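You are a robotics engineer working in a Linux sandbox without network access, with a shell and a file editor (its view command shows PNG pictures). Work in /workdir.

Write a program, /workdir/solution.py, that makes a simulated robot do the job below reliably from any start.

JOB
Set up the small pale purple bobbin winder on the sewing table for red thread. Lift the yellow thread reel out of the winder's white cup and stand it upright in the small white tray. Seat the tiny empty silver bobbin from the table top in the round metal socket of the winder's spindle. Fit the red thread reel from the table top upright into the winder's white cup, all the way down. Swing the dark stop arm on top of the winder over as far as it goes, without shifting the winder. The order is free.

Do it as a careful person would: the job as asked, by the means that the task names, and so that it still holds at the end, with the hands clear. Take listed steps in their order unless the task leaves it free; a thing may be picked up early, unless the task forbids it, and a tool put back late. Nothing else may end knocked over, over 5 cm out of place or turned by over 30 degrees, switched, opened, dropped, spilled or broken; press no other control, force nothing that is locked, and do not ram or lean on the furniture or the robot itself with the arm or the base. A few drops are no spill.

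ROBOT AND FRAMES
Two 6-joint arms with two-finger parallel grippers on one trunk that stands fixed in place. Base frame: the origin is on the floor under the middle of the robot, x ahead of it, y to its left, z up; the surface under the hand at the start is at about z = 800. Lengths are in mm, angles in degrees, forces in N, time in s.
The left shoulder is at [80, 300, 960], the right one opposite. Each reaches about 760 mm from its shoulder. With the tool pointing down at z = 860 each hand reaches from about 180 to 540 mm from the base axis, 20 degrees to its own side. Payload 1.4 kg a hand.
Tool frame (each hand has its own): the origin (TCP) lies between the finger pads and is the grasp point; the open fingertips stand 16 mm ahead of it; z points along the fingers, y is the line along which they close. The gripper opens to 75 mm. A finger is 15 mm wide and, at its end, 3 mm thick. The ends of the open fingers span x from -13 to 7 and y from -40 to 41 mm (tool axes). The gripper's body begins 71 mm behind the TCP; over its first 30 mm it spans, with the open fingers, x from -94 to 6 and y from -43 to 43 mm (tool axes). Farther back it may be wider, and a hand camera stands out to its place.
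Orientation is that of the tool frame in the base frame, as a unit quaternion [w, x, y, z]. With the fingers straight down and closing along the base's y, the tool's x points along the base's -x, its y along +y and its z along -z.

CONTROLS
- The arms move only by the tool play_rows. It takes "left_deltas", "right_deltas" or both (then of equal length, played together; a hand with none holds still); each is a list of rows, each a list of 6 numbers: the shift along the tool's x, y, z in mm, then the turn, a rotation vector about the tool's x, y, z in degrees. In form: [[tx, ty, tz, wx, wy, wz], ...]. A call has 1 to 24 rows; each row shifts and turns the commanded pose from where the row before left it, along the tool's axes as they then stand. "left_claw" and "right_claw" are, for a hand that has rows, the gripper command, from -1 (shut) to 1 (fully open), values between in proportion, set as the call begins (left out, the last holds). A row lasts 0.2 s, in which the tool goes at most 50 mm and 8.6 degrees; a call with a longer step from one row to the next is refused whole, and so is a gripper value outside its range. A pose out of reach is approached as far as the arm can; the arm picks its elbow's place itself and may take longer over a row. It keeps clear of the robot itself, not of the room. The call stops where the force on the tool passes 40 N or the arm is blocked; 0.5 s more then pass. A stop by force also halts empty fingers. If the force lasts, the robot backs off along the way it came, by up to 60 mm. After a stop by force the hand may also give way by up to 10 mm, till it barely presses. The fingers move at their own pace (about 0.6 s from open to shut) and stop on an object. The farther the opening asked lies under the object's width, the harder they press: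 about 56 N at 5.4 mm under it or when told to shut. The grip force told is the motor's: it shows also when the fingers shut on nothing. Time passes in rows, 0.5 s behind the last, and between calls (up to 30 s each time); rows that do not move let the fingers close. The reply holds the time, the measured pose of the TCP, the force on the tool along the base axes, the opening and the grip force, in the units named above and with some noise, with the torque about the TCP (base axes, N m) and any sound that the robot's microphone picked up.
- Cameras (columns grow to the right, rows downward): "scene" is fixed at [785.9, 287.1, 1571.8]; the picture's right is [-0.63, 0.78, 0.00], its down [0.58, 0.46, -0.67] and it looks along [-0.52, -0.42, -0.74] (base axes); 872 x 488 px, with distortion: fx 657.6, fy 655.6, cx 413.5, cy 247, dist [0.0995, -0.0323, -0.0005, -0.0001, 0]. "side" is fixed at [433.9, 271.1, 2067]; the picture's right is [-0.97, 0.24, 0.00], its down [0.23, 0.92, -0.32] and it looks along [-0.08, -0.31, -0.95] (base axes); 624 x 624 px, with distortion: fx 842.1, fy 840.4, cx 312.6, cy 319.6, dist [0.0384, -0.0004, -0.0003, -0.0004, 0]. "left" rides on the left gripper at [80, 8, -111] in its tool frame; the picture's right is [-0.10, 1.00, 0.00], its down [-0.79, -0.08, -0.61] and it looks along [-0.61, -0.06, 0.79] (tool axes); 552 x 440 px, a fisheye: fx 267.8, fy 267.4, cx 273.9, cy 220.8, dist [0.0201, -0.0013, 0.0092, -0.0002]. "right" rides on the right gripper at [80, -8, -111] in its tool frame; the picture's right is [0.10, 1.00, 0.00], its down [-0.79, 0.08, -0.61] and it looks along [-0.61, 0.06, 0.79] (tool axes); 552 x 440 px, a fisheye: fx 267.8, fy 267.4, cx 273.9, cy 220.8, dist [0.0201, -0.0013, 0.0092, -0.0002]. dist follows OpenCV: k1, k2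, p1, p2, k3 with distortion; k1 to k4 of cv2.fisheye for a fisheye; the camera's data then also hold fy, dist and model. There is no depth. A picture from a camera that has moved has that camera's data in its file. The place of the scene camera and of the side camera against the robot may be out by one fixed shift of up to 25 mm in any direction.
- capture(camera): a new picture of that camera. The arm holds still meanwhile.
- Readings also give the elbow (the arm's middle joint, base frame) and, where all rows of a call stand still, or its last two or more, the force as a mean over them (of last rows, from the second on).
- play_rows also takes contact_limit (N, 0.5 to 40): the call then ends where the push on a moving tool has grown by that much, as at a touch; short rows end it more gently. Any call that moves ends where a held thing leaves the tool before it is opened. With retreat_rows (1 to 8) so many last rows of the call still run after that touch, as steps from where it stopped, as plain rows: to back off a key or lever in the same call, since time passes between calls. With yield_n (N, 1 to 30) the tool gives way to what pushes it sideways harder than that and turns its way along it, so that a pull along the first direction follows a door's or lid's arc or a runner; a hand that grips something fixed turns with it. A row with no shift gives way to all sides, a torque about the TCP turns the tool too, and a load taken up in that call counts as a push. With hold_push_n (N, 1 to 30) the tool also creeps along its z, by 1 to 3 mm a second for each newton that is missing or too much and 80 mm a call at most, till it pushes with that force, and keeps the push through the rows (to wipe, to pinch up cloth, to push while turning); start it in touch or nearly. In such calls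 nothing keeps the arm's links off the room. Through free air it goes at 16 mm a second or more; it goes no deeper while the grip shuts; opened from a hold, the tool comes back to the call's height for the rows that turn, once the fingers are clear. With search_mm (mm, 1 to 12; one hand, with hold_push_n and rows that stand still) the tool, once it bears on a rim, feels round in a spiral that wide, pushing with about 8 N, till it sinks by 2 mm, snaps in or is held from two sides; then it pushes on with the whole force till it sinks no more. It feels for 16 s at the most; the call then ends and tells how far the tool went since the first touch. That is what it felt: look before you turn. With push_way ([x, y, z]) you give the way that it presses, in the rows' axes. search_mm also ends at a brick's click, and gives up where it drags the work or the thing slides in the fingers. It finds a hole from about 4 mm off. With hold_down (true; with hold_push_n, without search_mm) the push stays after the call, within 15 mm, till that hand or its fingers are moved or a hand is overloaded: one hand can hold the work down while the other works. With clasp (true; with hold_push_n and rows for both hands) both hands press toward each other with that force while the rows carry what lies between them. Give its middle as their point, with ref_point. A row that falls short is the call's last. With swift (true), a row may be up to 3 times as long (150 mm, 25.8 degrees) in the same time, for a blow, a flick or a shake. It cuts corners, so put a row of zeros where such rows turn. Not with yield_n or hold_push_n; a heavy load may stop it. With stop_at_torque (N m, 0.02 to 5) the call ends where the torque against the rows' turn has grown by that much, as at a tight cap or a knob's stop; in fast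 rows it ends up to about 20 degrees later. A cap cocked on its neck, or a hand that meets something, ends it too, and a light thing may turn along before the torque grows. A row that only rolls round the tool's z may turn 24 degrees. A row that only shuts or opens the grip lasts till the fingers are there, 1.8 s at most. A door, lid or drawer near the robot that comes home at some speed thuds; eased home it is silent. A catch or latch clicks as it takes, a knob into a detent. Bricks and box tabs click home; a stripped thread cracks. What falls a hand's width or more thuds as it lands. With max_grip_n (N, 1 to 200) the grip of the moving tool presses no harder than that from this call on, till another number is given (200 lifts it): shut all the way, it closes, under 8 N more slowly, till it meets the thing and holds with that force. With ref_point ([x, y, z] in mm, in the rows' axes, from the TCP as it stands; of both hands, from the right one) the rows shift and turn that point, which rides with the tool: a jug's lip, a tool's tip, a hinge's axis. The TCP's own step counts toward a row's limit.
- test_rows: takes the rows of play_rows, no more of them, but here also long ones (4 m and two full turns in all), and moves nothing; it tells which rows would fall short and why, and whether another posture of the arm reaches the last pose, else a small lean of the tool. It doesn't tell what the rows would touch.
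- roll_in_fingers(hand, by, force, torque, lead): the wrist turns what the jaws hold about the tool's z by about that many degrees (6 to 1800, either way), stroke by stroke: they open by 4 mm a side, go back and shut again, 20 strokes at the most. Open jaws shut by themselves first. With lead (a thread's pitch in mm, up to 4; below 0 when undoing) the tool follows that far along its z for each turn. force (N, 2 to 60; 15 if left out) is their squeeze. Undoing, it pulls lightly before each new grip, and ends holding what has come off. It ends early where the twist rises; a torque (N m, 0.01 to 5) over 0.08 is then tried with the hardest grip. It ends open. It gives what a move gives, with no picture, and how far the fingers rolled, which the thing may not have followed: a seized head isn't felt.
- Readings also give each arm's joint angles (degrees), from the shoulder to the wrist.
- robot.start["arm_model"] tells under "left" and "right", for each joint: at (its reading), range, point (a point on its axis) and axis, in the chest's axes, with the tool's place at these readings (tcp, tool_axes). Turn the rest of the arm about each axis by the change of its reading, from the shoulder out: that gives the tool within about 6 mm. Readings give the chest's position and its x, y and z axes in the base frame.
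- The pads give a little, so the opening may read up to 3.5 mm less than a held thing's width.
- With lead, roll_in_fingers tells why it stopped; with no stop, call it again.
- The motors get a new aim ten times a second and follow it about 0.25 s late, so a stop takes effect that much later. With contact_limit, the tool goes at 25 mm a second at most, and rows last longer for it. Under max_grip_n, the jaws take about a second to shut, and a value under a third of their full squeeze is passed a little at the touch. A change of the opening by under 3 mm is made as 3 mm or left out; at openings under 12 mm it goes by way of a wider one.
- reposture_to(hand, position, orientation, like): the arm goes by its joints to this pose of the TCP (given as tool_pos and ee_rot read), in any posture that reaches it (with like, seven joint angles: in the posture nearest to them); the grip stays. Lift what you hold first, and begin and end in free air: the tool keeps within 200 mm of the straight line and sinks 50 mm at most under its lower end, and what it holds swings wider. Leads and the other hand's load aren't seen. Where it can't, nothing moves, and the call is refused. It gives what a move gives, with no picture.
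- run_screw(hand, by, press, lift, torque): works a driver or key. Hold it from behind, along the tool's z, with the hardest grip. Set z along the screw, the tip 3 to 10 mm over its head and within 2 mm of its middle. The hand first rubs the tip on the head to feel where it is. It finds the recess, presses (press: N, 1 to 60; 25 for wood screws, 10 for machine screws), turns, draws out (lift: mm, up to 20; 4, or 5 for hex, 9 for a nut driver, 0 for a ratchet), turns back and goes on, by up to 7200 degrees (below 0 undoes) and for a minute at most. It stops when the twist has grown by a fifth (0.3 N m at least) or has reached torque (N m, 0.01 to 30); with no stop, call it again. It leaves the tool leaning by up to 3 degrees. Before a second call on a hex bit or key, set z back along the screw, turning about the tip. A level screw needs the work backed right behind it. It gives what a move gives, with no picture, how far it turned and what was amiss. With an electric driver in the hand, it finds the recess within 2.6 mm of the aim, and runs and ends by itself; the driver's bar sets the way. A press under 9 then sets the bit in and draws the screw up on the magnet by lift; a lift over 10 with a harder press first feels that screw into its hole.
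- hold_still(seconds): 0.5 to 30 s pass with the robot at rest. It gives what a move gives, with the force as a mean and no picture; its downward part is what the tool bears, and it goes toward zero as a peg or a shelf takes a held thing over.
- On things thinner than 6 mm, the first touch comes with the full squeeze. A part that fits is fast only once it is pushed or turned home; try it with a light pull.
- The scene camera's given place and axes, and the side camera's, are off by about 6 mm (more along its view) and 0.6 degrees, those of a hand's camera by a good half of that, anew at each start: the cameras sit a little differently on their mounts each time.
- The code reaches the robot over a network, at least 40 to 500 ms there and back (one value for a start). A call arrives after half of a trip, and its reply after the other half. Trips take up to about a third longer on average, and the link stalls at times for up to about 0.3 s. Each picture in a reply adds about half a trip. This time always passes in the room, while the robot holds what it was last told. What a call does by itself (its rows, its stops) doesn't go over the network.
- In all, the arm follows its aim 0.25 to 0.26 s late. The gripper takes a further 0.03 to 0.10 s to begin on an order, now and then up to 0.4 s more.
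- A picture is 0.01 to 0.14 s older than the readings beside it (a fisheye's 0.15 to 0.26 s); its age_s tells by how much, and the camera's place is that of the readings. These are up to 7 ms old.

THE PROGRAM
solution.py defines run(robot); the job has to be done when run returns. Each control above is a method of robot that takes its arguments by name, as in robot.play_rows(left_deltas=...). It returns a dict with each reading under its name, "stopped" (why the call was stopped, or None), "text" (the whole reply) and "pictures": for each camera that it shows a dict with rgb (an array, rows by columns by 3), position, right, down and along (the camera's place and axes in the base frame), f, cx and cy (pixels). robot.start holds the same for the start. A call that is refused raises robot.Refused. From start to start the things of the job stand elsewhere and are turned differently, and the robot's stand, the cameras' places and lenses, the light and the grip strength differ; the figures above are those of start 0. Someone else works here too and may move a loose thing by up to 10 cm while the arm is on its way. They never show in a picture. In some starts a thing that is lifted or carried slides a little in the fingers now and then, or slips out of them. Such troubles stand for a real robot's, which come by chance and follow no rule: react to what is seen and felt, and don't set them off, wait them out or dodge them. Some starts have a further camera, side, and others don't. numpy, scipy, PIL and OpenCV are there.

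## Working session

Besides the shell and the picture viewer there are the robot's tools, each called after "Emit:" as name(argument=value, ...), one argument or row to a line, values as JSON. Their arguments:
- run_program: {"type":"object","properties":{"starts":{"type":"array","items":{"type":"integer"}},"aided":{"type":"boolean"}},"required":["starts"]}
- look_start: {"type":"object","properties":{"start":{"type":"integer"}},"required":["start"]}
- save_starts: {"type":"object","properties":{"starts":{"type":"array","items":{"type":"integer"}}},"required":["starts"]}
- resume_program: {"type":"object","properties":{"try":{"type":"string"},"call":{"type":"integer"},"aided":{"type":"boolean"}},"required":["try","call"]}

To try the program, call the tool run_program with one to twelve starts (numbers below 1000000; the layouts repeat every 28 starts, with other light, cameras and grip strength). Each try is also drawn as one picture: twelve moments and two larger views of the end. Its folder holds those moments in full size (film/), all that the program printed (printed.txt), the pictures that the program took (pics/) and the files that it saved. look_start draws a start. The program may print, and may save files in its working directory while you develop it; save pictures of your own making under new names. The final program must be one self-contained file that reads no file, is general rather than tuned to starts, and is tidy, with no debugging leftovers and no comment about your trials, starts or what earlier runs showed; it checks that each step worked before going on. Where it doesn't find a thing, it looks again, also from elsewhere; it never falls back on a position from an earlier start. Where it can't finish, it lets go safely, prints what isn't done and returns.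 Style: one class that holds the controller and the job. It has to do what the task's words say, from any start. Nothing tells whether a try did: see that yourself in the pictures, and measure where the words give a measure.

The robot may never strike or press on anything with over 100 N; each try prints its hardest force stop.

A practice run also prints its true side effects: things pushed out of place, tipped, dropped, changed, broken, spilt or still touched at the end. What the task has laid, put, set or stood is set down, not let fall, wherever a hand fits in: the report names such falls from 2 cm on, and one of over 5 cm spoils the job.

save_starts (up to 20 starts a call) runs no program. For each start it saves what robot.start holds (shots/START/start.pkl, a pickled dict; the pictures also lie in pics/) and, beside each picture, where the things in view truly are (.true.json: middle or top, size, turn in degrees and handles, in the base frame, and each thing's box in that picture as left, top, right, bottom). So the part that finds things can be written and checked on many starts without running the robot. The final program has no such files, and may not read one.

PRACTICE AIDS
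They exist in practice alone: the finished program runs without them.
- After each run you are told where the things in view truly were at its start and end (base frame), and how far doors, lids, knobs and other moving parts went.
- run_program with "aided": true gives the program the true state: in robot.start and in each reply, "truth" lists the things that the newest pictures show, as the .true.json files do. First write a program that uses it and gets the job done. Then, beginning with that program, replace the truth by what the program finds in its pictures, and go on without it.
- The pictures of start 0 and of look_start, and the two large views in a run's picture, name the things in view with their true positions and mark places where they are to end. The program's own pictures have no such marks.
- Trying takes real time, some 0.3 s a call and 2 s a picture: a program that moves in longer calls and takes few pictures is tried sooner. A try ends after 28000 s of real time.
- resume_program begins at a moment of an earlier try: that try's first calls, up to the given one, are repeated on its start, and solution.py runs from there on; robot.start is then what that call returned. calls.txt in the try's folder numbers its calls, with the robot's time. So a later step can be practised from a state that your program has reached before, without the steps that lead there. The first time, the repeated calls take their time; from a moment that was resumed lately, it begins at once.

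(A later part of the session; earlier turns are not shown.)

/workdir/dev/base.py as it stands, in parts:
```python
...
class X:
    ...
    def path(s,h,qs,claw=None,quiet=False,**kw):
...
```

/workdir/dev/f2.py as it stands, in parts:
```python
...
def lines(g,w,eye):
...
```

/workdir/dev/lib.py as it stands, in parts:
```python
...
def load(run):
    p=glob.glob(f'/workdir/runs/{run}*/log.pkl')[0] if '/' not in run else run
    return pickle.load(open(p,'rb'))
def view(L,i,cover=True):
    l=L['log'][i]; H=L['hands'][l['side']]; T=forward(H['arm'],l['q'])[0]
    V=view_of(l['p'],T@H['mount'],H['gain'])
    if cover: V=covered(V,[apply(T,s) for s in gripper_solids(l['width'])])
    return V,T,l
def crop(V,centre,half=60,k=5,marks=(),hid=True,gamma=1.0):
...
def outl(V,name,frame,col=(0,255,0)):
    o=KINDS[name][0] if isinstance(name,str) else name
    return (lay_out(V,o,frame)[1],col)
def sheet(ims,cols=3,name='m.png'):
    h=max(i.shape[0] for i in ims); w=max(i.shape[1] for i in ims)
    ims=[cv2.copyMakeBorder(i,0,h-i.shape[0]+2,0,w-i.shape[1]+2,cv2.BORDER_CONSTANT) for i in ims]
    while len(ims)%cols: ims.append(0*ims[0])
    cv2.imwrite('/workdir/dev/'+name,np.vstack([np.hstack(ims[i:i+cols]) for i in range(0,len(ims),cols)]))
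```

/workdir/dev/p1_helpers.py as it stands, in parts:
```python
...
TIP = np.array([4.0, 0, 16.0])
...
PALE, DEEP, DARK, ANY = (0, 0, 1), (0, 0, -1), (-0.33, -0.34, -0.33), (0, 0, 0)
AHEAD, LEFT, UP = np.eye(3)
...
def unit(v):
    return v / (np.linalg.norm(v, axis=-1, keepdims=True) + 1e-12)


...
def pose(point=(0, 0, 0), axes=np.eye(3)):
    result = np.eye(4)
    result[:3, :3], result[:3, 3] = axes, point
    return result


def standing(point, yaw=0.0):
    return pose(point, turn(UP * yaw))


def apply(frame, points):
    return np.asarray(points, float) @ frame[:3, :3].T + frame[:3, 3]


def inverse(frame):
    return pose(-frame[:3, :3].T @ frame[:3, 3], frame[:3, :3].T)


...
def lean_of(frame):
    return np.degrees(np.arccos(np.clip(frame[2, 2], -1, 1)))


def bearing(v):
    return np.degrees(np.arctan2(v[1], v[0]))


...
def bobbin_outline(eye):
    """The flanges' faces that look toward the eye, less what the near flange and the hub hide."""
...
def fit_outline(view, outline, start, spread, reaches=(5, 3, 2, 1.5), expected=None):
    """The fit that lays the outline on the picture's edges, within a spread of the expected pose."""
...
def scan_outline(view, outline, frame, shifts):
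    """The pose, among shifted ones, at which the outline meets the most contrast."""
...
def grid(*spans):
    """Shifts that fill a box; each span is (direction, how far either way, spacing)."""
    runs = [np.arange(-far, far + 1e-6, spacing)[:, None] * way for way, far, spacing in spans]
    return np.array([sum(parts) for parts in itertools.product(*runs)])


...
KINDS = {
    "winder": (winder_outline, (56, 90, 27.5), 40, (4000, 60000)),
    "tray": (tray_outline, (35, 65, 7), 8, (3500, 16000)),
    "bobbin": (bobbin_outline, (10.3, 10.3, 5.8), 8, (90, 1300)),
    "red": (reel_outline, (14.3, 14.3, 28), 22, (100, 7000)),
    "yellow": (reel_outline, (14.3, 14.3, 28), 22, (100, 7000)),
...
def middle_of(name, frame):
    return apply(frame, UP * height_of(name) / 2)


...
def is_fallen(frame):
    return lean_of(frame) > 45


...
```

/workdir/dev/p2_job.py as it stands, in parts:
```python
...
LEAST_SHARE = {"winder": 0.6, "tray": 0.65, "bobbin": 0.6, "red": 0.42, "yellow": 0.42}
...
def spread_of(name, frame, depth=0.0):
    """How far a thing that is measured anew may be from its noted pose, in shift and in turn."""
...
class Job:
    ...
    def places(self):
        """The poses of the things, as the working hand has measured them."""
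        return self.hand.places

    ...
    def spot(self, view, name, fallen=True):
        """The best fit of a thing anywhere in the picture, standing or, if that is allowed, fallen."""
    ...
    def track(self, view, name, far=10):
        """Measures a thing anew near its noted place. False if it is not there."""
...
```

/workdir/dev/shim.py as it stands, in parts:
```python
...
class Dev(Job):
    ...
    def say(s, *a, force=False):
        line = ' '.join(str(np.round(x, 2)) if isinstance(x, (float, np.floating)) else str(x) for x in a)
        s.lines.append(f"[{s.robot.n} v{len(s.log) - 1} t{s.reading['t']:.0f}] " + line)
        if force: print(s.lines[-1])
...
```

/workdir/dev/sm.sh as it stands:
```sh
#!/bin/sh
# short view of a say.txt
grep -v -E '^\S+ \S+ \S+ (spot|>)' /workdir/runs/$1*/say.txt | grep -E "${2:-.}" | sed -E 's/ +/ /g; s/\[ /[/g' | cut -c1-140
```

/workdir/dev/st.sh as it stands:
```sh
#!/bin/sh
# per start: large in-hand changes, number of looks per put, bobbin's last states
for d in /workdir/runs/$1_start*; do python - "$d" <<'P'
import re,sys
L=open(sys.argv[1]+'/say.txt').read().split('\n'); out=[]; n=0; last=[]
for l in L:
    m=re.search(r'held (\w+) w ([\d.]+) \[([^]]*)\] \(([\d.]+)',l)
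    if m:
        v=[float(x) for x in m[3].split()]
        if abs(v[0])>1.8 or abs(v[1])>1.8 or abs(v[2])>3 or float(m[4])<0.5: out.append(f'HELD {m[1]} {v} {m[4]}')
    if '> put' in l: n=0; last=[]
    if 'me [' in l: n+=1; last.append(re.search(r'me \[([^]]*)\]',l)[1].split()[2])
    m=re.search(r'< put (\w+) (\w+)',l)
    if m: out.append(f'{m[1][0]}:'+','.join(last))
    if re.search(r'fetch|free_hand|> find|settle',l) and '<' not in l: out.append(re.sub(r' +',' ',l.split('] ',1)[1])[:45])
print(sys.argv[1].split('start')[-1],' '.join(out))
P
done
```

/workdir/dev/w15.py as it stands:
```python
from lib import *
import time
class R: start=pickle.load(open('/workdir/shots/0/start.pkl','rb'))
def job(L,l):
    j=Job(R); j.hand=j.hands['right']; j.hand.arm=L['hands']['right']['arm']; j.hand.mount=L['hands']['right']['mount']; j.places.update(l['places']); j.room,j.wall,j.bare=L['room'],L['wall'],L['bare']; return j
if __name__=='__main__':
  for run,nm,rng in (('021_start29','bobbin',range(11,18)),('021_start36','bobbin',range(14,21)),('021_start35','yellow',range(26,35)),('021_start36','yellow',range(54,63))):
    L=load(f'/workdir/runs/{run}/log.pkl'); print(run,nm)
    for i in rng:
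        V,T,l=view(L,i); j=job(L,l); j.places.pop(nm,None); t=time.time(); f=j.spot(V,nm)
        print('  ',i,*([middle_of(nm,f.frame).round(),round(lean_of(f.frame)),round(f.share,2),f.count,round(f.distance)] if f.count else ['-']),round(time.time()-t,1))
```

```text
truly, at the start (base frame, mm): thread reel middle [590.0, -35.0, 883.0], turned 90.0 degrees; bobbin tray top [420.0, -110.0, 803.0], turned 90.0 degrees; empty bobbin middle [536.0, 90.0, 806.0], turned -172.0 degrees; winder spindle top [590.0, -110.0, 858.0], turned -90.0 degrees; thread reel middle [540.0, -297.0, 828.0], turned 158.0 degrees; winder reel cup top [590.0, -35.0, 855.0], turned -90.0 degrees; bobbin winder stop arm middle [580.0, -153.0, 867.0], turned to 0.0 degrees (shut 0.0, open 25.0); sewing machine power switch middle [535.0, 190.0, 832.0], turned to -0.0 degrees (shut 0.0, open 24.0); wound bobbin middle [575.0, 350.0, 866.0], turned 90.0 degrees; bobbin winder power switch middle [520.0, -145.0, 829.0], turned to -0.0 degrees (shut 0.0, open 24.0); bobbin tray middle [420.0, -110.0, 807.0], turned 90.0 degrees; sewing machine stitch dial middle [590.0, 210.0, 940.0], turned to -60.0 degrees (shut -60.0, open 60.0); sewing machine middle [642.0, 378.0, 953.0], turned -90.0 degrees; sewing machine speed dial middle [590.0, 205.0, 1040.0], turned to -60.0 degrees (shut -60.0, open 60.0); bobbin winder spindle middle [590.0, -110.0, 858.0], turned to -0.0 degrees (shut 0.0, open 360.0); sewing machine start key middle [598.0, 480.0, 975.0], slid to -0.0 (shut 0.0, open 3.0)
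truly, at the end (base frame, mm): thread reel middle [423.0, -109.0, 832.0], turned 91.0 degrees; bobbin tray top [420.0, -110.0, 803.0], turned 90.0 degrees; empty bobbin middle [591.0, -110.0, 864.0], turned 166.0 degrees; winder spindle top [590.0, -110.0, 858.0], turned -90.0 degrees; thread reel middle [589.0, -36.0, 883.0], turned -176.0 degrees; winder reel cup top [590.0, -35.0, 855.0], turned -90.0 degrees; bobbin winder stop arm middle [583.0, -141.0, 867.0], turned to 25.0 degrees (shut 0.0, open 25.0); bobbin tray middle [420.0, -110.0, 807.0], turned 90.0 degrees; bobbin winder power switch middle [520.0, -145.0, 829.0], turned to -0.0 degrees (shut 0.0, open 24.0); sewing machine start key middle [598.0, 480.0, 975.0], slid to -0.0 (shut 0.0, open 3.0); wound bobbin middle [575.0, 350.0, 866.0], turned 90.0 degrees; bobbin winder spindle middle [590.0, -110.0, 858.0], turned to 0.4 degrees (shut 0.0, open 360.0); sewing machine needle bar middle [638.0, 480.0, 917.0], slid to -0.0 (shut 0.0, open 18.0); bobbin winder middle [580.0, -90.0, 834.0], turned -90.0 degrees; sewing machine power switch middle [535.0, 190.0, 832.0], turned to -0.0 degrees (shut 0.0, open 24.0); sewing machine stitch dial middle [590.0, 210.0, 940.0], turned to -60.0 degrees (shut -60.0, open 60.0)
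truly, parts that move: bobbin winder stop arm turns from 0 (shut) to 25 (open) degrees: 0 at the start, 0 to 25 on the way, 25 at the end; sewing machine power switch turns from 0 (shut) to 24 (open) degrees: -0 at the start, -0 to -0 on the way, -0 at the end; bobbin winder power switch turns from 0 (shut) to 24 (open) degrees: -0 at the start, -0 to -0 on the way, -0 at the end; sewing machine stitch dial turns from -60 (shut) to 60 (open) degrees: -60 at the start, -60 to -60 on the way, -60 at the end; sewing machine speed dial turns from -60 (shut) to 60 (open) degrees: -60 at the start, -60 to -60 on the way, -60 at the end; bobbin winder spindle turns from 0 (shut) to 360 (open) degrees: -0 at the start, -0 to 0.4 on the way, 0.4 at the end; sewing machine start key slides from 0 (shut) to 3 (open) mm: -0 at the start, -0 to -0 on the way, -0 at the end; sewing machine needle bar slides from 0 (shut) to 18 (open) mm: -0 at the start, -0 to -0 on the way, -0 at the end

start 81: the program ran to its end; ended at 221 s after 188 calls; force stops 0; side effects: none; picture: runs/025_start81/film.png
truly, at the start (base frame, mm): thread reel middle [590.0, -35.0, 883.0], turned 90.0 degrees; bobbin tray top [420.0, -110.0, 803.0], turned 90.0 degrees; empty bobbin middle [501.0, 119.0, 806.0], turned -109.0 degrees; winder spindle top [590.0, -110.0, 858.0], turned -90.0 degrees; thread reel middle [521.0, -369.0, 828.0], turned 120.0 degrees; winder reel cup top [590.0, -35.0, 855.0], turned -90.0 degrees; bobbin winder stop arm middle [580.0, -153.0, 867.0], turned to 0.0 degrees (shut 0.0, open 25.0); sewing machine power switch middle [535.0, 190.0, 832.0], turned to -0.0 degrees (shut 0.0, open 24.0); wound bobbin middle [575.0, 350.0, 866.0],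 turned 90.0 degrees; bobbin winder power switch middle [520.0, -145.0, 829.0], turned to -0.0 degrees (shut 0.0, open 24.0); bobbin tray middle [420.0, -110.0, 807.0], turned 90.0 degrees; sewing machine stitch dial middle [590.0, 210.0, 940.0], turned to -60.0 degrees (shut -60.0, open 60.0); sewing machine middle [642.0, 378.0, 953.0], turned -90.0 degrees; sewing machine speed dial middle [590.0, 205.0, 1040.0], turned to -60.0 degrees (shut -60.0, open 60.0); bobbin winder spindle middle [590.0, -110.0, 858.0], turned to -0.0 degrees (shut 0.0, open 360.0); sewing machine start key middle [598.0, 480.0, 975.0], slid to -0.0 (shut 0.0, open 3.0)
truly, at the end (base frame, mm): thread reel middle [426.0, -109.0, 832.0], turned 91.0 degrees; bobbin tray top [421.0, -109.0, 803.0], turned 90.0 degrees; empty bobbin middle [591.0, -110.0, 864.0], turned -124.0 degrees; winder spindle top [590.0, -110.0, 858.0], turned -91.0 degrees; thread reel middle [588.0, -35.0, 883.0], turned 155.0 degrees; winder reel cup top [590.0, -35.0, 855.0], turned -90.0 degrees; bobbin winder stop arm middle [583.0, -141.0, 867.0], turned to 25.0 degrees (shut 0.0, open 25.0); bobbin tray middle [421.0, -109.0, 807.0], turned 90.0 degrees; bobbin winder power switch middle [520.0, -145.0, 829.0], turned to -0.0 degrees (shut 0.0, open 24.0); sewing machine start key middle [598.0, 480.0, 975.0], slid to -0.0 (shut 0.0, open 3.0); wound bobbin middle [575.0, 350.0, 866.0], turned 90.0 degrees; bobbin winder spindle middle [590.0, -110.0, 858.0], turned to -1.3 degrees (shut 0.0, open 360.0); bobbin winder middle [580.0, -90.0, 834.0], turned -90.0 degrees; sewing machine needle bar middle [638.0, 480.0, 917.0], slid to -0.0 (shut 0.0, open 18.0); sewing machine power switch middle [535.0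, 190.0, 832.0], turned to -0.0 degrees (shut 0.0, open 24.0); sewing machine stitch dial middle [590.0, 210.0, 940.0], turned to -60.0 degrees (shut -60.0, open 60.0)
truly, parts that move: bobbin winder stop arm turns from 0 (shut) to 25 (open) degrees: 0 at the start, 0 to 25 on the way, 25 at the end; sewing machine power switch turns from 0 (shut) to 24 (open) degrees: -0 at the start, -0 to -0 on the way, -0 at the end; bobbin winder power switch turns from 0 (shut) to 24 (open) degrees: -0 at the start, -0 to -0 on the way, -0 at the end; sewing machine stitch dial turns from -60 (shut) to 60 (open) degrees: -60 at the start, -60 to -60 on the way, -60 at the end; sewing machine speed dial turns from -60 (shut) to 60 (open) degrees: -60 at the start, -60 to -60 on the way, -60 at the end; bobbin winder spindle turns from 0 (shut) to 360 (open) degrees: -0 at the start, -1.4 to -0 on the way, -1.3 at the end; sewing machine start key slides from 0 (shut) to 3 (open) mm: -0 at the start, -0 to -0 on the way, -0 at the end; sewing machine needle bar slides from 0 (shut) to 18 (open) mm: -0 at the start, -0 to -0 on the way, -0 at the end

start 83: the program ran to its end; ended at 259 s after 219 calls; force stops 0; side effects: none; picture: runs/025_start83/film.png
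truly, at the start (base frame, mm): thread reel middle [590.0, -35.0, 883.0], turned 90.0 degrees; bobbin tray top [420.0, -110.0, 803.0], turned 90.0 degrees; empty bobbin middle [547.0, 45.0, 806.0], turned -93.0 degrees; winder spindle top [590.0, -110.0, 858.0], turned -90.0 degrees; thread reel middle [512.0, -254.0, 828.0], turned -147.0 degrees; winder reel cup top [590.0, -35.0, 855.0], turned -90.0 degrees; bobbin winder stop arm middle [580.0, -153.0, 867.0], turned to 0.0 degrees (shut 0.0, open 25.0); sewing machine power switch middle [535.0, 190.0, 832.0], turned to -0.0 degrees (shut 0.0, open 24.0); wound bobbin middle [575.0, 350.0, 866.0], turned 90.0 degrees; bobbin winder power switch middle [520.0, -145.0, 829.0], turned to -0.0 degrees (shut 0.0, open 24.0); bobbin tray middle [420.0, -110.0, 807.0], turned 90.0 degrees; sewing machine stitch dial middle [590.0, 210.0, 940.0], turned to -60.0 degrees (shut -60.0, open 60.0); sewing machine middle [642.0, 378.0, 953.0], turned -90.0 degrees; sewing machine speed dial middle [590.0, 205.0, 1040.0], turned to -60.0 degrees (shut -60.0, open 60.0); bobbin winder spindle middle [590.0, -110.0, 858.0], turned to -0.0 degrees (shut 0.0, open 360.0); sewing machine start key middle [598.0, 480.0, 975.0], slid to -0.0 (shut 0.0, open 3.0)
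truly, at the end (base frame, mm): thread reel middle [420.0, -109.0, 832.0], turned 92.0 degrees; bobbin tray top [420.0, -110.0, 803.0], turned 90.0 degrees; empty bobbin middle [590.0, -110.0, 864.0], turned -122.0 degrees; winder spindle top [590.0, -110.0, 858.0], turned -75.0 degrees; thread reel middle [588.0, -35.0, 883.0], turned -126.0 degrees; winder reel cup top [590.0, -35.0, 855.0], turned -90.0 degrees; bobbin winder stop arm middle [583.0, -141.0, 867.0], turned to 25.0 degrees (shut 0.0, open 25.0); bobbin tray middle [420.0, -110.0, 807.0], turned 90.0 degrees; bobbin winder power switch middle [520.0, -145.0, 829.0], turned to -0.0 degrees (shut 0.0, open 24.0); wound bobbin middle [575.0, 350.0, 866.0], turned 90.0 degrees; sewing machine start key middle [598.0, 480.0, 975.0], slid to -0.0 (shut 0.0, open 3.0); bobbin winder spindle middle [590.0, -110.0, 858.0], turned to 14.9 degrees (shut 0.0, open 360.0); bobbin winder middle [580.0, -90.0, 834.0], turned -90.0 degrees; sewing machine needle bar middle [638.0, 480.0, 917.0], slid to -0.0 (shut 0.0, open 18.0); sewing machine power switch middle [535.0, 190.0, 832.0], turned to -0.0 degrees (shut 0.0, open 24.0); sewing machine stitch dial middle [590.0, 210.0, 940.0], turned to -60.0 degrees (shut -60.0, open 60.0)
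truly, parts that move: bobbin winder stop arm turns from 0 (shut) to 25 (open) degrees: 0 at the start, 0 to 25 on the way, 25 at the end; sewing machine power switch turns from 0 (shut) to 24 (open) degrees: -0 at the start, -0 to -0 on the way, -0 at the end; bobbin winder power switch turns from 0 (shut) to 24 (open) degrees: -0 at the start, -0 to -0 on the way, -0 at the end; sewing machine stitch dial turns from -60 (shut) to 60 (open) degrees: -60 at the start, -60 to -60 on the way, -60 at the end; sewing machine speed dial turns from -60 (shut) to 60 (open) degrees: -60 at the start, -60 to -60 on the way, -60 at the end; bobbin winder spindle turns from 0 (shut) to 360 (open) degrees: -0 at the start, -0 to 16.7 on the way, 14.9 at the end; sewing machine start key slides from 0 (shut) to 3 (open) mm: -0 at the start, -0 to -0 on the way, -0 at the end; sewing machine needle bar slides from 0 (shut) to 18 (open) mm: -0 at the start, -0 to -0 on the way, -0 at the end
[22 v6 t33] < pick bobbin False
[36 v10 t50] < pick bobbin False
[62 v16 t79] < pick bobbin False
```

```bash
cd /workdir/dev; ./st.sh 025 | cut -c1-260; for s in 83 63; do echo == $s; sed -n '/cal True/,/< put bobbin True/p' ../runs/025_start$s/say.txt | grep -v -E '\] (>|track winder)|free_hand|release' | sed -E 's/ +/ /g; s/\[ /[/g' | cut -c1-110 | head -34; done
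```

```text
57 settle 9 [-0.2 0.1 -0.6 -0.5 0.7 0.2] True HELD bobbin [-0.3, 2.0, -0.3] 0.77 b:28.,9.9,4.4,3. settle 10 [-0.3 -0.4 -0.9 -0.1 0.2 0.3] True HELD yellow [0.2, -0.1, -0.4] 0.18 y:24.5,6.7,2.2 r:44.9,18.3,18.1,0.4
59 > free_hand > find bobbin settle 8 [ 0.2 -0.3 0.5 0.2 -0.3 -0. ] True b:24.2,11.,11.7,4.2,0.9 HELD yellow [-0.1, 0.5, -1.3] 0.19 y:27.3,7.4,3.2 r:52.,19.3,-0.3
60 > free_hand > find bobbin b:32.8,11.1,3.4,0.8 HELD yellow [-0.0, 0.0, 0.0] 0.37 HELD yellow [0.9, 0.9, -0.3] 0.15 y:27.5,6.4,1.1 HELD red [-0.4, 0.7, -0.2] 0.16 r:48.8,19.6,18.8,2.9
63 > free_hand > find bobbin settle 6 [-0.1 0.1 -0.1 -0. 0.4 -0.1] True b:32.9,9.4,8.1,8.1,7.7,7.2,70.,33.1,11.4,8.3,8.3,7.8,7.,72.1,30.9,12.4,11.5,11.9,2.4,2.4 settle 7 [-0.8 -0.4 -0.6 -0.2 0.5 0.2] True HELD yellow [0.6, 0.9, -1.2] 0.34 HELD yellow [0.1, -0.
66 settle 14 [ 0.1 0.4 0.7 0.1 -0.2 -0.1] False b:24.9,11.5,10.4,5.3,0.8 HELD yellow [0.0, -0.0, -0.0] 0.12 y:29.3,6.7,2.2 settle 6 [-0.8 -0.4 -1.5 0.2 -0.4 0.2] True r:52.6,16.3,17.9,20.9,0.8
68 b:33.9,10.7,11.,0.8 HELD yellow [0.7, -0.7, 0.8] 0.17 y:31.6,7.4,1.2 r:47.6,18.2,13.9,13.9,13.9,13.8,43.1,40.5,19.1,0.6
70 settle 7 [-0.4 0. -0.1 0.4 -0.3 0. ] True b:31.4,10.8,3.3,1.4 HELD yellow [0.4, -0.1, -0.3] 0.15 y:28.1,6.4,2.4 r:45.2,18.5,0.4
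73 settle 7 [ 0. -0.5 0.8 0.2 -0.9 -0.2] True b:32.,11.5,1.4 HELD yellow [1.8, 3.3, -1.7] 0.71 HELD yellow [0.6, -0.3, -0.3] 0.2 y:29.6,6.6,2.3 settle 6 [-0.6 0.9 0.8 0. -0.3 -0.1] True r:48.4,19.6,0.8
75 HELD bobbin [-0.3, 0.8, -1.7] 0.42 HELD bobbin [-0.4, 0.2, -0.5] 0.4 b:30.8,10.1,7.3,7.3,7.3,1.9 HELD yellow [-0.1, 0.2, -0.7] 0.21 y:27.1,6.8,2.8 r:42.6,18.2,-0.8
78 HELD bobbin [0.4, 2.9, -0.2] 0.69 b:32.7,10.7,10.,2.4,2.3 settle 8 [ 0.1 -0.2 0.8 0.1 -0.1 0.2] True HELD yellow [0.0, -0.0, -0.0] 0.23 y:26.2,7.9,2.8 r:43.6,20.6,0.8
81 settle 7 [ 0.6 -0.2 -0.8 0.7 -0.8 0. ] True b:34.3,10.6,3.5,0.3 settle 9 [-0.3 0. -0.8 -0.8 1.6 -0.2] True HELD yellow [-0.0, 0.0, 0.0] 0.31 HELD yellow [-0.0, -0.0, -0.0] 0.22 y:29.5,6.1,0.4 r:53.8,20.5,19.7,0.
83 > free_hand > find bobbin > free_hand > find bobbin settle 8 [ 0.3 0.5 0.4 -0.1 0.1 0.1] True > free_hand > find bobbin settle 6 [ 0.2 -0.3 0.1 0.1 0.3 0.1] True b:32.3,10.1,4.1,0.5 HELD yellow [0.4, -0.2, 0.1] 0.14 y:30.,7.3,1.1 r:44.7,17.6,-0.2
== 83
[18 v5 t23] cal True [0. -0. 0.2 0.9 -1.1 -1.4] -432.0
[18 v5 t23] plan bobbin right (-14, 44)
[22 v6 t33] track bobbin False [542.8 49.7 800. ] [0. 0. 0.] (0.19, 13) lean 0 
[22 v6 t33] < pick bobbin False
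[24 v7 t34] spot bobbin [557. 107.5 800.5] lean 0 0.79 53 184
[27 v8 t40] spot bobbin [553.2 109.5 800.2] lean 0 0.75 43 271
[27 v8 t40] < find bobbin True
[27 v8 t40] plan bobbin right (40, 44)
[31 v9 t45] track bobbin True [546.9 105.1 805.4] [-6.3 -4.3 5.2] (0.62, 39) lean 0 
[36 v10 t50] track bobbin False [547.5 105.7 804.9] [0. 0. 0.] (0.6, 40) lean 0 
[36 v10 t50] < pick bobbin False
[38 v11 t51] spot bobbin [557.2 113.8 801.2] lean 0 0.76 51 173
[41 v12 t55] spot bobbin [553.5 110.5 800.3] lean 0 0.79 45 263
[41 v12 t55] < find bobbin True
[41 v12 t55] plan bobbin right (40, 44)
[45 v13 t60] track bobbin True [546.3 104.7 805.6] [-7.2 -5.8 5.4] (0.71, 45) lean 0 
[48 v14 t63] track bobbin True [546.9 105.6 805.7] [0.1 0.4 0.6] (0.69, 46) lean 0 
[56 v14 t73] settle 8 [0.3 0.5 0.4 -0.1 0.1 0.1] True
[58 v15 t73] track bobbin True [552. 110.7 804. ] [5.5 5.6 -1.6] (0.85, 57) lean 0 
[60 v16 t74] track bobbin True [552.1 110.6 804. ] [4.8 4.6 -1.4] (0.85, 57) lean 0 
[62 v16 t79] < pick bobbin False
[64 v17 t80] spot bobbin [560.5 119.1 801.6] lean 0 0.81 54 172
[67 v18 t84] spot bobbin [556.6 117. 800.2] lean 0 0.84 48 273
[67 v18 t84] < find bobbin True
[67 v18 t84] plan bobbin right (48, 44)
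[72 v19 t90] track bobbin True [555.9 114.2 803.2] [-0.8 -2.8 3. ] (0.72, 47) lean 0 
[76 v20 t94] track bobbin True [557.2 115.3 802.4] [1.1 0.8 -0.4] (0.87, 58) lean 0 
[79 v21 t97] track bobbin True [557.1 115.2 802.6] [0.5 0.3 -0. ] (0.91, 61) lean 0 
[81 v22 t98] track bobbin True [556.9 114.8 802.8] [0.2 -0. 0.1] (0.91, 61) lean 0 
[83 v22 t102] < pick bobbin True
[85 v23 t103] held bobbin w 18.5 [-0.4 0. -1.5] (0.77, 37) tip [-1.6 0. 6.3] True
[88 v24 t108] held bobbin w 18.5 [0.2 -0.1 -1. ] (0.69, 34) tip [-1.7 0. 6.4] True
[94 v24 t115] settle 6 [0.2 -0.3 0.1 0.1 0.3 0.1] True
[105 v27 t127] < put bobbin True
== 63
[18 v5 t27] cal True [0. -0.1 0.8 1.6 1.5 -1.2] -436.0
[18 v5 t27] plan bobbin right (49, 38)
[22 v6 t39] track bobbin True [436.6 131.2 803.6] [-3.3 -0.1 3.4] (0.87, 53) lean 0 
[25 v7 t42] track bobbin False [436.9 131.6 803.2] [0. 0. 0.] (0.18, 12) lean 0 
[25 v7 t42] < pick bobbin False
[27 v8 t44] spot bobbin [467.7 56. 800.8] lean 0 0.9 57 142
[30 v9 t49] spot bobbin [469.8 54.2 800.3] lean 0 0.84 46 229
[30 v9 t49] < find bobbin True
[30 v9 t49] plan bobbin right (25, 38)
[34 v10 t55] track bobbin True [463.3 52.6 804.5] [-6.5 -1.5 4.2] (0.92, 56) lean 0 
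[37 v11 t59] track bobbin True [465.7 53.8 802.3] [1.8 0.8 -1.6] (0.77, 50) lean 0 
[40 v12 t63] track bobbin True [468.9 54.1 801.2] [4.1 0.6 -1.8] (0.94, 63) lean 0 
[43 v13 t66] track bobbin True [469.2 53.1 801.7] [3.2 -0.4 -0.7] (0.88, 59) lean 0 
[45 v13 t71] < pick bobbin True
[47 v14 t72] held bobbin w 18.4 [-0. 0.5 -0.3] (0.77, 36) tip [-1.9 0. 5.6] True
[50 v15 t77] held bobbin w 18.4 [-0.1 -0.3 -1.6] (0.75, 36) tip [-1.6 0. 6. ] True
[73 v22 t105] held bobbin w 18.4 [0. -0. -1.] (0.73, 35) tip [-1.5 0. 6.1] True
[79 v22 t114] settle 6 [-0.1 0.1 -0.1 -0. 0.4 -0.1] True
[100 v29 t138] held bobbin w 18.4 [0.2 -0. -0.4] (0.71, 34) tip [-1.6 0. 6.1] True
[120 v34 t164] < put bobbin True
```

```bash
cd /workdir/dev; ./sm.sh 025_start63 'me \[|settle|held' | head -24 | cut -c1-130; cat > w34.py <<'E'
from w15 import *
ims=[]
for run,idx in (('025_start83',(9,10,13,14,15,20)),('025_start63',(10,11,12))):
  L=load(f'/workdir/runs/{run}/log.pkl')
  for i in idx:
    V,T,l=view(L,i); j=job(L,l); old=j.places['bobbin']; ok=j.track(V,'bobbin',24 if i in (9,13,10) else 8); f=j.places['bobbin']
    ims.append(crop(V,middle_of('bobbin',f),40,5,[outl(V,'bobbin',f)],gamma=0.8))
sheet(ims)
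E
python w34.py
```

```text
[47 v14 t72] held bobbin w 18.4 [-0. 0.5 -0.3] (0.77, 36) tip [-1.9 0. 5.6] True
[50 v15 t77] held bobbin w 18.4 [-0.1 -0.3 -1.6] (0.75, 36) tip [-1.6 0. 6. ] True
[50 v15 t77] track winder True [523.7 -92.8 800.7] [-0.1 1.3 0.7] (0.9, 175) me [-1.5 -1.5 32.9]
[54 v16 t82] track winder True [523.9 -93.4 801.9] [0.2 -0.6 1.2] (0.88, 166) me [-0.9 0.2 9.4]
[57 v17 t86] track winder True [523.7 -93.6 800.2] [-0.3 -0.1 -1.7] (0.89, 168) me [-0.6 0.5 8.1]
[60 v18 t89] track winder True [523.8 -93.6 800.1] [0.1 -0. -0.1] (0.88, 167) me [0.4 0.9 8.1]
[63 v19 t92] track winder True [523.5 -93.3 800. ] [-0.3 0.3 -0.1] (0.88, 162) me [3.7 2.2 7.7]
[66 v20 t95] track winder True [523.6 -93.1 800. ] [0.1 0.1 -0. ] (0.88, 160) me [6.5 3.4 7.2]
[70 v21 t101] track winder True [524.7 -93.1 800.6] [1.1 0. 0.6] (0.83, 139) me [8.6 4.9 70. ]
[73 v22 t105] held bobbin w 18.4 [0. -0. -1.] (0.73, 35) tip [-1.5 0. 6.1] True
[73 v22 t105] track winder True [525. -94.1 801.9] [0.3 -1. 1.3] (0.91, 175) me [-1.6 0.9 33.1]
[79 v22 t114] settle 6 [-0.1 0.1 -0.1 -0. 0.4 -0.1] True
[81 v23 t115] track winder True [524.7 -94.6 801.3] [-0.3 -0.5 -0.6] (0.88, 169) me [-0.7 0. 11.4]
[84 v24 t119] track winder True [524.2 -94.4 800.1] [-0.5 0.2 -1.2] (0.89, 169) me [-0. -0.8 8.3]
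[87 v25 t122] track winder True [524.1 -94.5 800.1] [-0.1 -0.1 0.1] (0.89, 167) me [1.3 -0.2 8.3]
[90 v26 t125] track winder True [524.7 -94.6 800.1] [0.6 -0.1 -0. ] (0.9, 166) me [5.1 1.1 7.8]
[93 v27 t128] track winder True [524.3 -94.3 800.2] [-0.4 0.2 0.1] (0.9, 161) me [9. 2.6 7. ]
[97 v28 t134] track winder True [525.2 -93.9 800.8] [0.9 0.5 0.7] (0.85, 140) me [11.9 3.4 72.1]
[100 v29 t138] held bobbin w 18.4 [0.2 -0. -0.4] (0.71, 34) tip [-1.6 0. 6.1] True
[100 v29 t138] track winder True [524.7 -93.6 801.8] [-0.4 0.3 1. ] (0.91, 175) me [0.4 -1.1 30.9]
[104 v30 t143] track winder True [523.8 -92.9 801.4] [-0.9 0.6 -0.5] (0.88, 168) me [0. -1.7 12.4]
[108 v31 t147] track winder True [523.3 -92.2 800.9] [-0.5 0.8 -0.5] (0.88, 169) me [-0.3 -0.9 11.5]
[111 v32 t150] track winder True [523.7 -92.1 801.3] [0.4 0.1 0.4] (0.88, 169) me [-1.2 -1. 11.9]
[114 v33 t154] track winder True [523.4 -92.7 800.4] [-0.3 -0.6 -0.9] (0.89, 164) me [-2. -1.1 2.4]
```

View /workdir/dev/m.png

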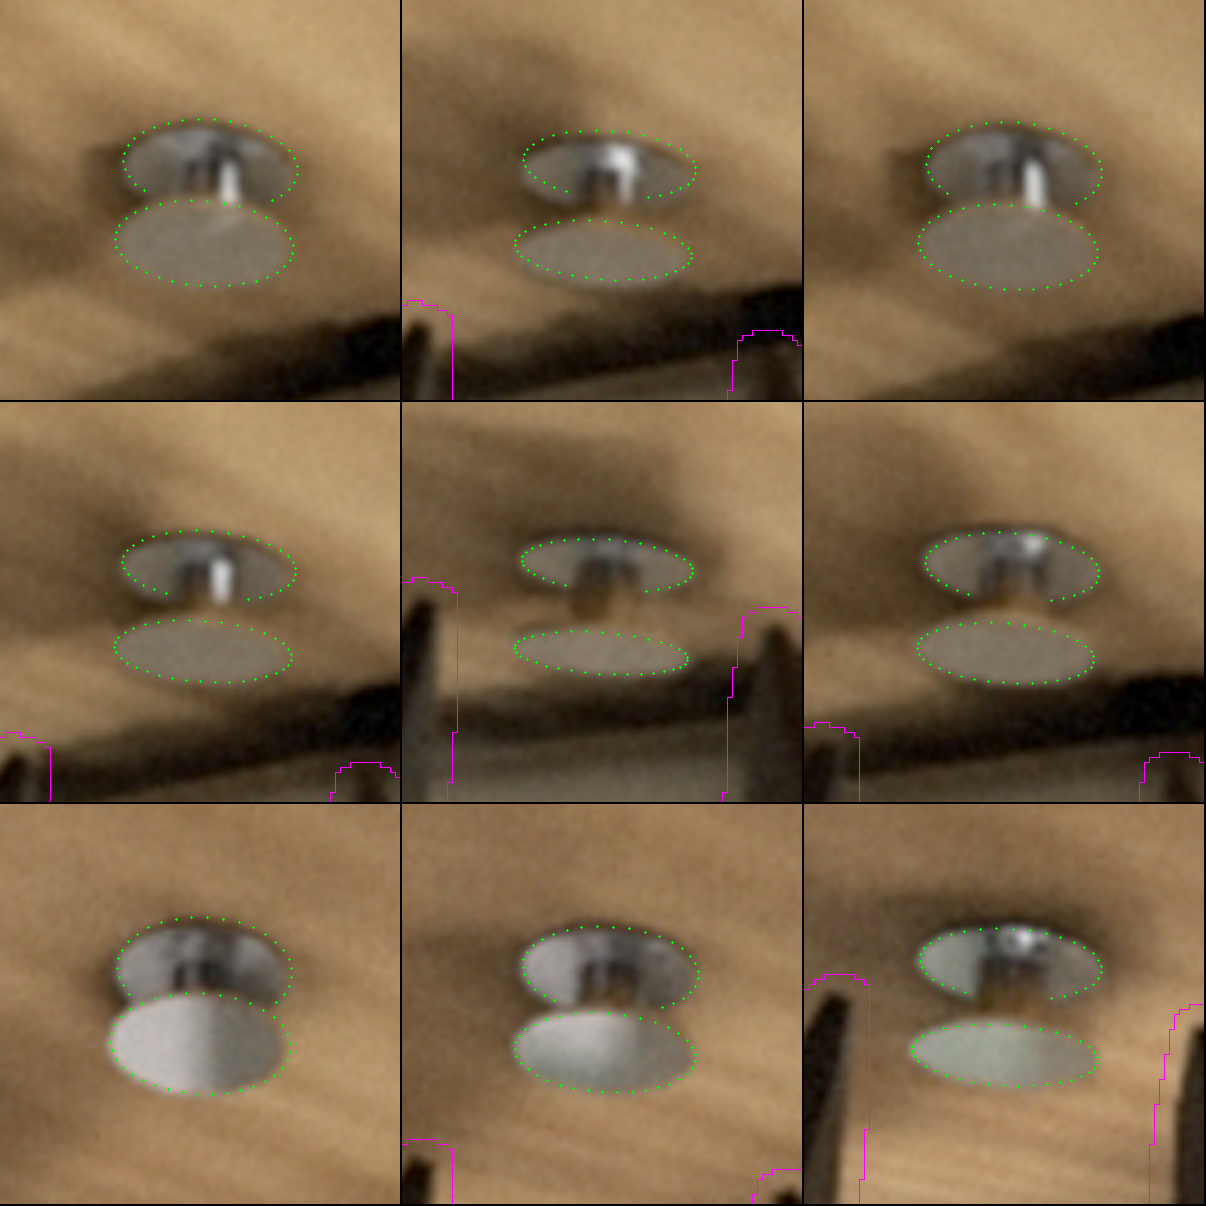

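```bash
cd /workdir/dev; cat > w35.py <<'E'
# collect bobbin pick sequences: views + noted poses, and for aided runs the truth error at hover
from lib import *
import re,os
def one(d):
    try: L=load(d+'/log.pkl'); lines=open(d+'/say.txt').read().split('\n')
    except Exception: return []
    out=[]; cur=None
    for k,ln in enumerate(lines):
        if '> pick bobbin' in ln: cur=[]
        m=re.match(r'\[\d+ v(\d+) t\d+\] track bobbin (True|False)',ln)
        if m and cur is not None: cur.append(int(m[1]))
        if '< pick bobbin' in ln:
            if len(cur)==4 and L['log'][cur[0]]['side']=='right' and not is_fallen(L['log'][cur[0]]['places']['bobbin']):
                errs=[]; held=[]
                for l2 in lines[k+1:]:
                    if '< put' in l2 or '< move_out' in l2: break
                    m2=re.match(r'\[\d+ v(\d+) t\d+\] held bobbin',l2)
                    if m2: held.append(int(m2[1]))
                    m2=re.match(r'\[\d+ v(\d+) t\d+\].*me \[([^]]*)\] true \[([^]]*)\]',l2)
                    if m2:
                        me,tr=(np.array([float(x) for x in g.split()]) for g in m2.groups()[1:])
                        if me[2]>9: errs.append((int(m2[1]),me-tr))
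                def pack(i):
                    V,T,l=view(L,i); V.pop('rgb'); V['light']=V['light'].astype(np.float16); return dict(V=V,T=T,noted=l['places'].get('bobbin'),grip=l['grip'],winder=l['places']['winder'])
                out.append(dict(run=os.path.basename(d),ok='True' in ln,views=[pack(i) for i in cur],held=[pack(i) for i in held[:2]],errs=[(pack(i)['T'],L['log'][i]['grip'],L['log'][i]['places']['winder'],e) for i,e in errs[:3]]))
            cur=None
    return out
if __name__=='__main__':
    from multiprocessing import Pool
    D=sorted(glob.glob('/workdir/runs/01[3-9]_*')+glob.glob('/workdir/runs/02*_*'))
    R=[r for o in Pool(4).map(one,D) for r in o]
    pickle.dump(R,open('picks.pkl','wb'))
    print(len(R),sum(bool(r['errs']) for r in R))
    for r in R:
        if r['errs']:
            T,g,W,e=r['errs'][-1]; way=unit(np.cross(T[:3,1],UP)); e=W[:3,:3]@e
            print(r['run'],np.array([e@way,e@np.cross(UP,way),e[2]]).round(1))
E
python w35.py
```

```text
88 23
013_start0 [-0.6 -0.1  1.4]
014_start0 [ 0.1 -1.   1.1]
014_start1 [ 1.4 -0.5 -0.1]
014_start5 [ 0.5 -0.3  0.1]
019_start29 [ 1.  -0.1  0.1]
019_start30 [-1.2 -0.3  0.4]
019_start31 [ 0.7 -0.4  0.7]
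019_start33 [-0.5 -0.1  0.7]
020_start32 [-0.4 -0.1  1.8]
020_start35 [-0.8 -0.1  0.6]
020_start37 [ 0.  -0.7  0.6]
021_start34 [-0.8 -0.4  0.5]
021_start35 [0.4 0.1 0.4]
021_start39 [-1.1 -0.5  1.1]
023_start29 [-2.4  0.1  1.7]
023_start35 [-0.6  0.   0.8]
023_start36 [-1.2 -0.4  1.2]
023_start39 [-4.2 -0.6  2.6]
023_start39 [ 1.8 -0.4  0.2]
024_start29 [-3.   0.7  2. ]
024_start40 [-1.9 -0.4  2.1]
024_start41 [-0.6 -0.4  1.9]
024_start42 [-1.   0.3  1.4]
```

```bash
cd /workdir/dev; cat > w36.py <<'E'
from lib import *
import lib
from multiprocessing import Pool
R=pickle.load(open('picks.pkl','rb'))
for r in R:
    for v in r['views']+r['held']: v['V']['light']=v['V']['light'].astype(np.float32)
def tinted(t_near,t_far):
    def o(eye):
        rows=bobbin_outline(eye); rows[:36,9:]=t_near; rows[36:,9:]=t_far; return rows
    return o
def cross2(sightings,height,sb=0.002,sr=7e-5,sh=3.0,fade=1.0):
    weight=np.diag([0,0,1/sh**2]); total=weight@(UP*height)
    for k,(eye,point) in enumerate(sightings):
        d,al=np.linalg.norm(point-eye),np.outer(*[unit(point-eye)]*2)
        trust=((np.eye(3)-al)/(sb*d)**2+al/(sr*d**2)**2)*fade**(len(sightings)-1-k)
        weight,total=weight+trust,total+trust@point
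    return np.linalg.solve(weight,total)
def sights(r,outline):
    S=[];sh=[]
    for k,v in enumerate(r['views']):
        noted=v['noted']; far=8 if k else 24
        start=scan_outline(v['V'],outline,noted,grid((AHEAD,far,1),(LEFT,far,1)))
        f=fit_outline(v['V'],outline,start,(20,20,20,.1,.1,.01),expected=noted)
        S.append((v['V']['eye'][:3,3],f.frame[:3,3] if f.count else noted[:3,3])); sh.append(f.share)
    return S,sh
def held_fit(v,grip,far,outline=bobbin_outline,sx=0.7):
    tool=v['T']; hand=standing(apply(tool,TIP),bearing(np.cross(tool[:3,1],UP)))
    V={**v['V'],'eye':inverse(hand)@v['V']['eye']}; noted=inverse(hand)@tool@grip
    start=scan_outline(V,outline,noted,grid((UP,far,0.5)))
    f=fit_outline(V,outline,start,(sx,.01,3,.01,1,.01),(3,2,1.5),noted)
    return inverse(tool)@hand@f.frame if f.share>0.5 and f.count>15 else grip
def error(r,point,**k):
    v=r['views'][-1]; g=inverse(v['T'])@pose(point,v['noted'][:3,:3]); g[1,3]-=middle_of('bobbin',g)[1]
    for h,far in zip(r['held'],(4,8)): g=held_fit(h,g,far,**k)
    T,g0,W,e=r['errs'][-1]; way=unit(np.cross(T[:3,1],UP)); e=W[:3,:3]@e+(T@g)[:3,3]-(T@g0)[:3,3]
    return np.array([e@way,e[2]])
CH=(-0.25,0,1)
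VAR={'any':(ANY,ANY),'pale':(PALE,PALE),'chroma':(CH,CH),'any/pale':(ANY,PALE),'any/chroma':(ANY,CH),'c2':((-0.4,0,1.3),(-0.4,0,1.3))}
def do(nm): return nm,[sights(r,tinted(*VAR[nm])) for r in R]
if __name__=='__main__':
    res=dict(Pool(4).map(do,VAR)); pickle.dump(res,open('sights.pkl','wb'))
    for nm,S in res.items():
        z=np.array([[p[2]-800 for e,p in s] for s,sh in S]); sh=np.array([sh for s,sh in S])
        print(nm,'z mean',z.mean(0).round(1),'sd',z.std(0).round(1),'d',(z-z[:,3:]).std(0).round(1),'share',np.percentile(sh,[0,2,10,50]).round(2))
        for lab,fn in (('cross',lambda s:cross2(s,800)),('last',lambda s:(s[-1][1]+s[-2][1])/2)):
            E=np.array([error(r,fn(s)) for r,(s,_) in zip(R,S) if r['errs']]); print('     ',lab,'mean',E.mean(0).round(2),'sd',E.std(0).round(2),'range',E[:,0].min().round(1),E[:,0].max().round(1))
E
python w36.py
```

```text
any z mean [5.9 5.5 5.5 5.4] sd [13.2 13.  12.9 12.4] d [1.5 1.2 1.2 0. ] share [0.55 0.69 0.8  0.91]
      cross mean [-0.19  0.8 ] sd [1.16 0.64] range -3.8 1.8
      last mean [0.34 0.52] sd [0.96 0.63] range -1.0 2.6
pale z mean [4.2 4.5 5.3 5.4] sd [13.1 12.5 13.  12.7] d [2.  1.7 1.  0. ] share [0.2  0.27 0.6  0.88]
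      cross mean [0.91 0.19] sd [4.34 2.53] range -10.5 17.6
      last mean [ 1.38 -0.01] sd [2.69 1.52] range -1.8 12.2
chroma z mean [4.2 4.7 5.3 5.3] sd [13.5 12.5 12.9 12.8] d [2.3 1.  0.4 0. ] share [0.19 0.27 0.66 0.93]
      cross mean [-0.65  1.14] sd [4.61 2.84] range -18.9 2.5
      last mean [1.35 0.01] sd [2.23 1.27] range -0.4 11.0
any/pale z mean [4.8 5.2 5.5 5.5] sd [13.2 12.9 12.9 13. ] d [0.8 0.6 0.4 0. ] share [0.45 0.55 0.75 0.91]
      cross mean [0.33 0.53] sd [0.97 0.61] range -1.6 2.1
      last mean [0.37 0.51] sd [1.03 0.68] range -1.5 2.6
any/chroma z mean [4.8 5.2 5.4 5.5] sd [13.2 12.9 12.9 13. ] d [0.8 0.6 0.4 0. ] share [0.42 0.52 0.78 0.91]
      cross mean [0.35 0.52] sd [0.98 0.62] range -1.6 2.3
      last mean [0.43 0.48] sd [1.03 0.69] range -1.5 2.6
c2 z mean [4.  4.7 5.3 5.3] sd [12.8 12.2 12.9 12.8] d [1.8 1.2 0.6 0. ] share [0.22 0.3  0.69 0.94]
      cross mean [0.99 0.21] sd [4.52 2.4 ] range -10.6 18.8
      last mean [ 1.4  -0.04] sd [2.61 1.47] range -0.4 12.8
```

```bash
cd /workdir/dev; cat > w37.py <<'E'
from w36 import *
res=pickle.load(open('sights.pkl','rb'))
for k,r in enumerate(R):
    a,b,c=(res[n][k] for n in ('any','any/pale','any/chroma'))
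    if min(b[1])<0.68 or min(c[1])<0.68 or a[0][0][1][2]>815: print(r['run'],r['ok'],round(a[0][0][1][2]),*[np.array(x[1]).round(2) for x in (a,b,c)],*[np.array([p[2]-800 for e,p in x[0]]).round(1) for x in (a,b)])
S=res['any/pale']
for lab,kw in (('held any',{}),('held any/pale',dict(outline=tinted(ANY,PALE))),('sx .3',dict(sx=.3)),('sx 1.5',dict(sx=1.5))):
    E=np.array([error(r,cross2(s,800),**kw) for r,(s,_) in zip(R,S) if r['errs']]); print(lab,'mean',E.mean(0).round(2),'sd',E.std(0).round(2),'range',E[:,0].min().round(1),E[:,0].max().round(1))
for kw in (dict(sb=.004),dict(sb=.001),dict(fade=.5),dict(sr=3.5e-5),dict(sr=1.4e-4)):
    E=np.array([error(r,cross2(s,800,**kw)) for r,(s,_) in zip(R,S) if r['errs']]); print(kw,'mean',E.mean(0).round(2),'sd',E.std(0).round(2),'range',E[:,0].min().round(1),E[:,0].max().round(1))
E
python w37.py
```

```text
014_start1 False 861 [0.59 0.55 0.63 0.58] [0.59 0.48 0.55 0.55] [0.59 0.42 0.51 0.52] [60.9 61.8 64.3 53.6] [62.  62.6 64.1 64.9]
021_start39 True 801 [0.9  0.78 0.67 0.69] [0.76 0.71 0.63 0.66] [0.81 0.68 0.63 0.66] [ 1.3 -0.   1.3  1.3] [-0.2 -0.   1.4  1.3]
023_start29 True 859 [0.82 0.85 0.66 0.82] [0.64 0.8  0.76 0.72] [0.62 0.78 0.78 0.75] [59.5 59.2 57.3 57.5] [57.5 56.6 56.6 57.5]
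023_start35 True 804 [0.82 0.9  0.94 0.96] [0.67 0.88 0.94 0.96] [0.75 0.9  0.94 0.96] [4.3 1.8 3.5 3.3] [1.6 1.9 3.4 3.3]
023_start36 True 858 [0.74 0.69 0.7  0.7 ] [0.48 0.48 0.45 0.54] [0.46 0.48 0.43 0.49] [57.6 54.9 54.4 55.6] [57.2 54.8 54.8 55.8]
023_start39 True 803 [0.88 0.85 0.93 0.97] [0.61 0.77 0.88 0.87] [0.68 0.78 0.88 0.87] [2.8 1.4 1.4 1.6] [-1.2  0.5  1.4  1.6]
024_start29 True 860 [0.9  0.88 0.91 0.75] [0.63 0.75 0.87 0.75] [0.63 0.75 0.88 0.78] [60.3 60.1 57.5 57.4] [58.3 57.9 57.4 57.3]
024_start40 True 857 [0.85 0.71 0.75 0.78] [0.54 0.49 0.57 0.6 ] [0.54 0.48 0.57 0.6 ] [57.1 54.9 54.8 54.9] [55.8 55.1 54.9 55.2]
025_start83 False 806 [0.71 0.69 0.85 0.85] [0.57 0.78 0.85 0.84] [0.65 0.82 0.85 0.85] [5.6 5.7 4.  4. ] [1.1 2.8 4.  4. ]
held any mean [0.33 0.53] sd [0.97 0.61] range -1.6 2.1
held any/pale mean [0.8 0.3] sd [0.76 0.48] range -0.9 2.2
sx .3 mean [0.54 0.4 ] sd [0.78 0.5 ] range -1.4 2.2
sx 1.5 mean [-0.31  0.9 ] sd [1.87 1.09] range -4.7 2.8
{'sb': 0.004} mean [0.52 0.42] sd [0.93 0.62] range -0.9 2.4
{'sb': 0.001} mean [-0.08  0.77] sd [1.18 0.68] range -3.1 1.9
{'fade': 0.5} mean [0.71 0.33] sd [1.06 0.69] range -1.3 2.6
{'sr': 3.5e-05} mean [0.35 0.52] sd [0.99 0.65] range -1.4 2.4
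{'sr': 0.00014} mean [0.31 0.54] sd [1.42 0.79] range -3.2 2.4
```

```bash
cd /workdir/dev; cat > w38.py <<'E'
from w15 import *
import re,os,lib
from multiprocessing import Pool
def tinted(t):
    def o(eye):
        rows=bobbin_outline(eye); rows[36:,9:]=t; return rows
    return o
def one(d):
    try: L=load(d+'/log.pkl'); lines=open(d+'/say.txt').read().split('\n')
    except Exception: return []
    out=[]
    for ln in lines:
        m=re.match(r'\[\d+ v(\d+) t\d+\] (spot|track) bobbin (True )?\[([^]]*)\]',ln)
        if not m: continue
        i=int(m[1]); l=L['log'][i]
        if l['side']!='right' or 'winder' not in l['places']: continue
        V,T,l=view(L,i); row=[]
        for t in (ANY,PALE,(-0.25,0,1)):
            lib.KINDS['bobbin']=(tinted(t),*lib.KINDS['bobbin'][1:]); lib.LEAST_SHARE['bobbin']=0.3
            j=job(L,l); 
            if m[2]=='spot':
                if 'bobbin' in j.places: break
                f=j.spot(V,'bobbin'); row.append((f.share,f.count,lean_of(f.frame) if f.count else -1))
            else:
                if 'bobbin' not in j.places or not is_fallen(j.places['bobbin']): break
                n=j.places['bobbin']; o=lib.KINDS['bobbin'][0]; f=fit_outline(V,o,scan_outline(V,o,n,grid((AHEAD,8,1),(LEFT,8,1))),spread_of('bobbin',n),expected=n); row.append((f.share,f.count,90))
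        if len(row)==3: out.append((os.path.basename(d),m[2],i,float(m[4].split()[2]),row))
    return out
if __name__=='__main__':
    D=sorted(glob.glob('/workdir/runs/01[5-9]_*')+glob.glob('/workdir/runs/02*_*'))
    R=[r for o in Pool(4).map(one,D) for r in o]; print(len(R))
    for kind in ('spot','track'):
        for lab,c in (('standing',lambda r:r[4][0][2]<45 and r[3]<830),('high',lambda r:r[4][0][2]<45 and r[3]>830),('lying',lambda r:r[4][0][2]>45)):
            A=np.array([[x[0] for x in r[4]] for r in R if r[1]==kind and c(r)])
            if len(A): print(kind,lab,len(A),*[np.percentile(A[:,k],[0,10,50]).round(2) for k in range(3)])
E
timeout 560 python w38.py
```

```text
multiprocessing.pool.RemoteTraceback: 
"""
Traceback (most recent call last):
  File "/workdir/dev/w38.py", line 23, in one
    f=j.spot(V,'bobbin'); row.append((f.share,f.count,lean_of(f.frame) if f.count else -1))
  File "<string>", line 339, in spot
  File "<string>", line 372, in scan_outline
  File "<string>", line 323, in lay_out
  File "<string>", line 152, in is_open
  File "<string>", line 138, in sample
cv2.error: OpenCV(4.12.0) /io/opencv/modules/imgproc/src/imgwarp.cpp:1703: error: (-215:Assertion failed) !_map1.empty() in function 'remap'

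"""

The above exception was the direct cause of the following exception:

Traceback (most recent call last):
  File "/workdir/dev/w38.py", line 31, in <module>
    R=[r for o in Pool(4).map(one,D) for r in o]; print(len(R))
                  ~~~~~~~~~~~^^^^^^^
cv2.error: OpenCV(4.12.0) /io/opencv/modules/imgproc/src/imgwarp.cpp:1703: error: (-215:Assertion failed) !_map1.empty() in function 'remap'
```

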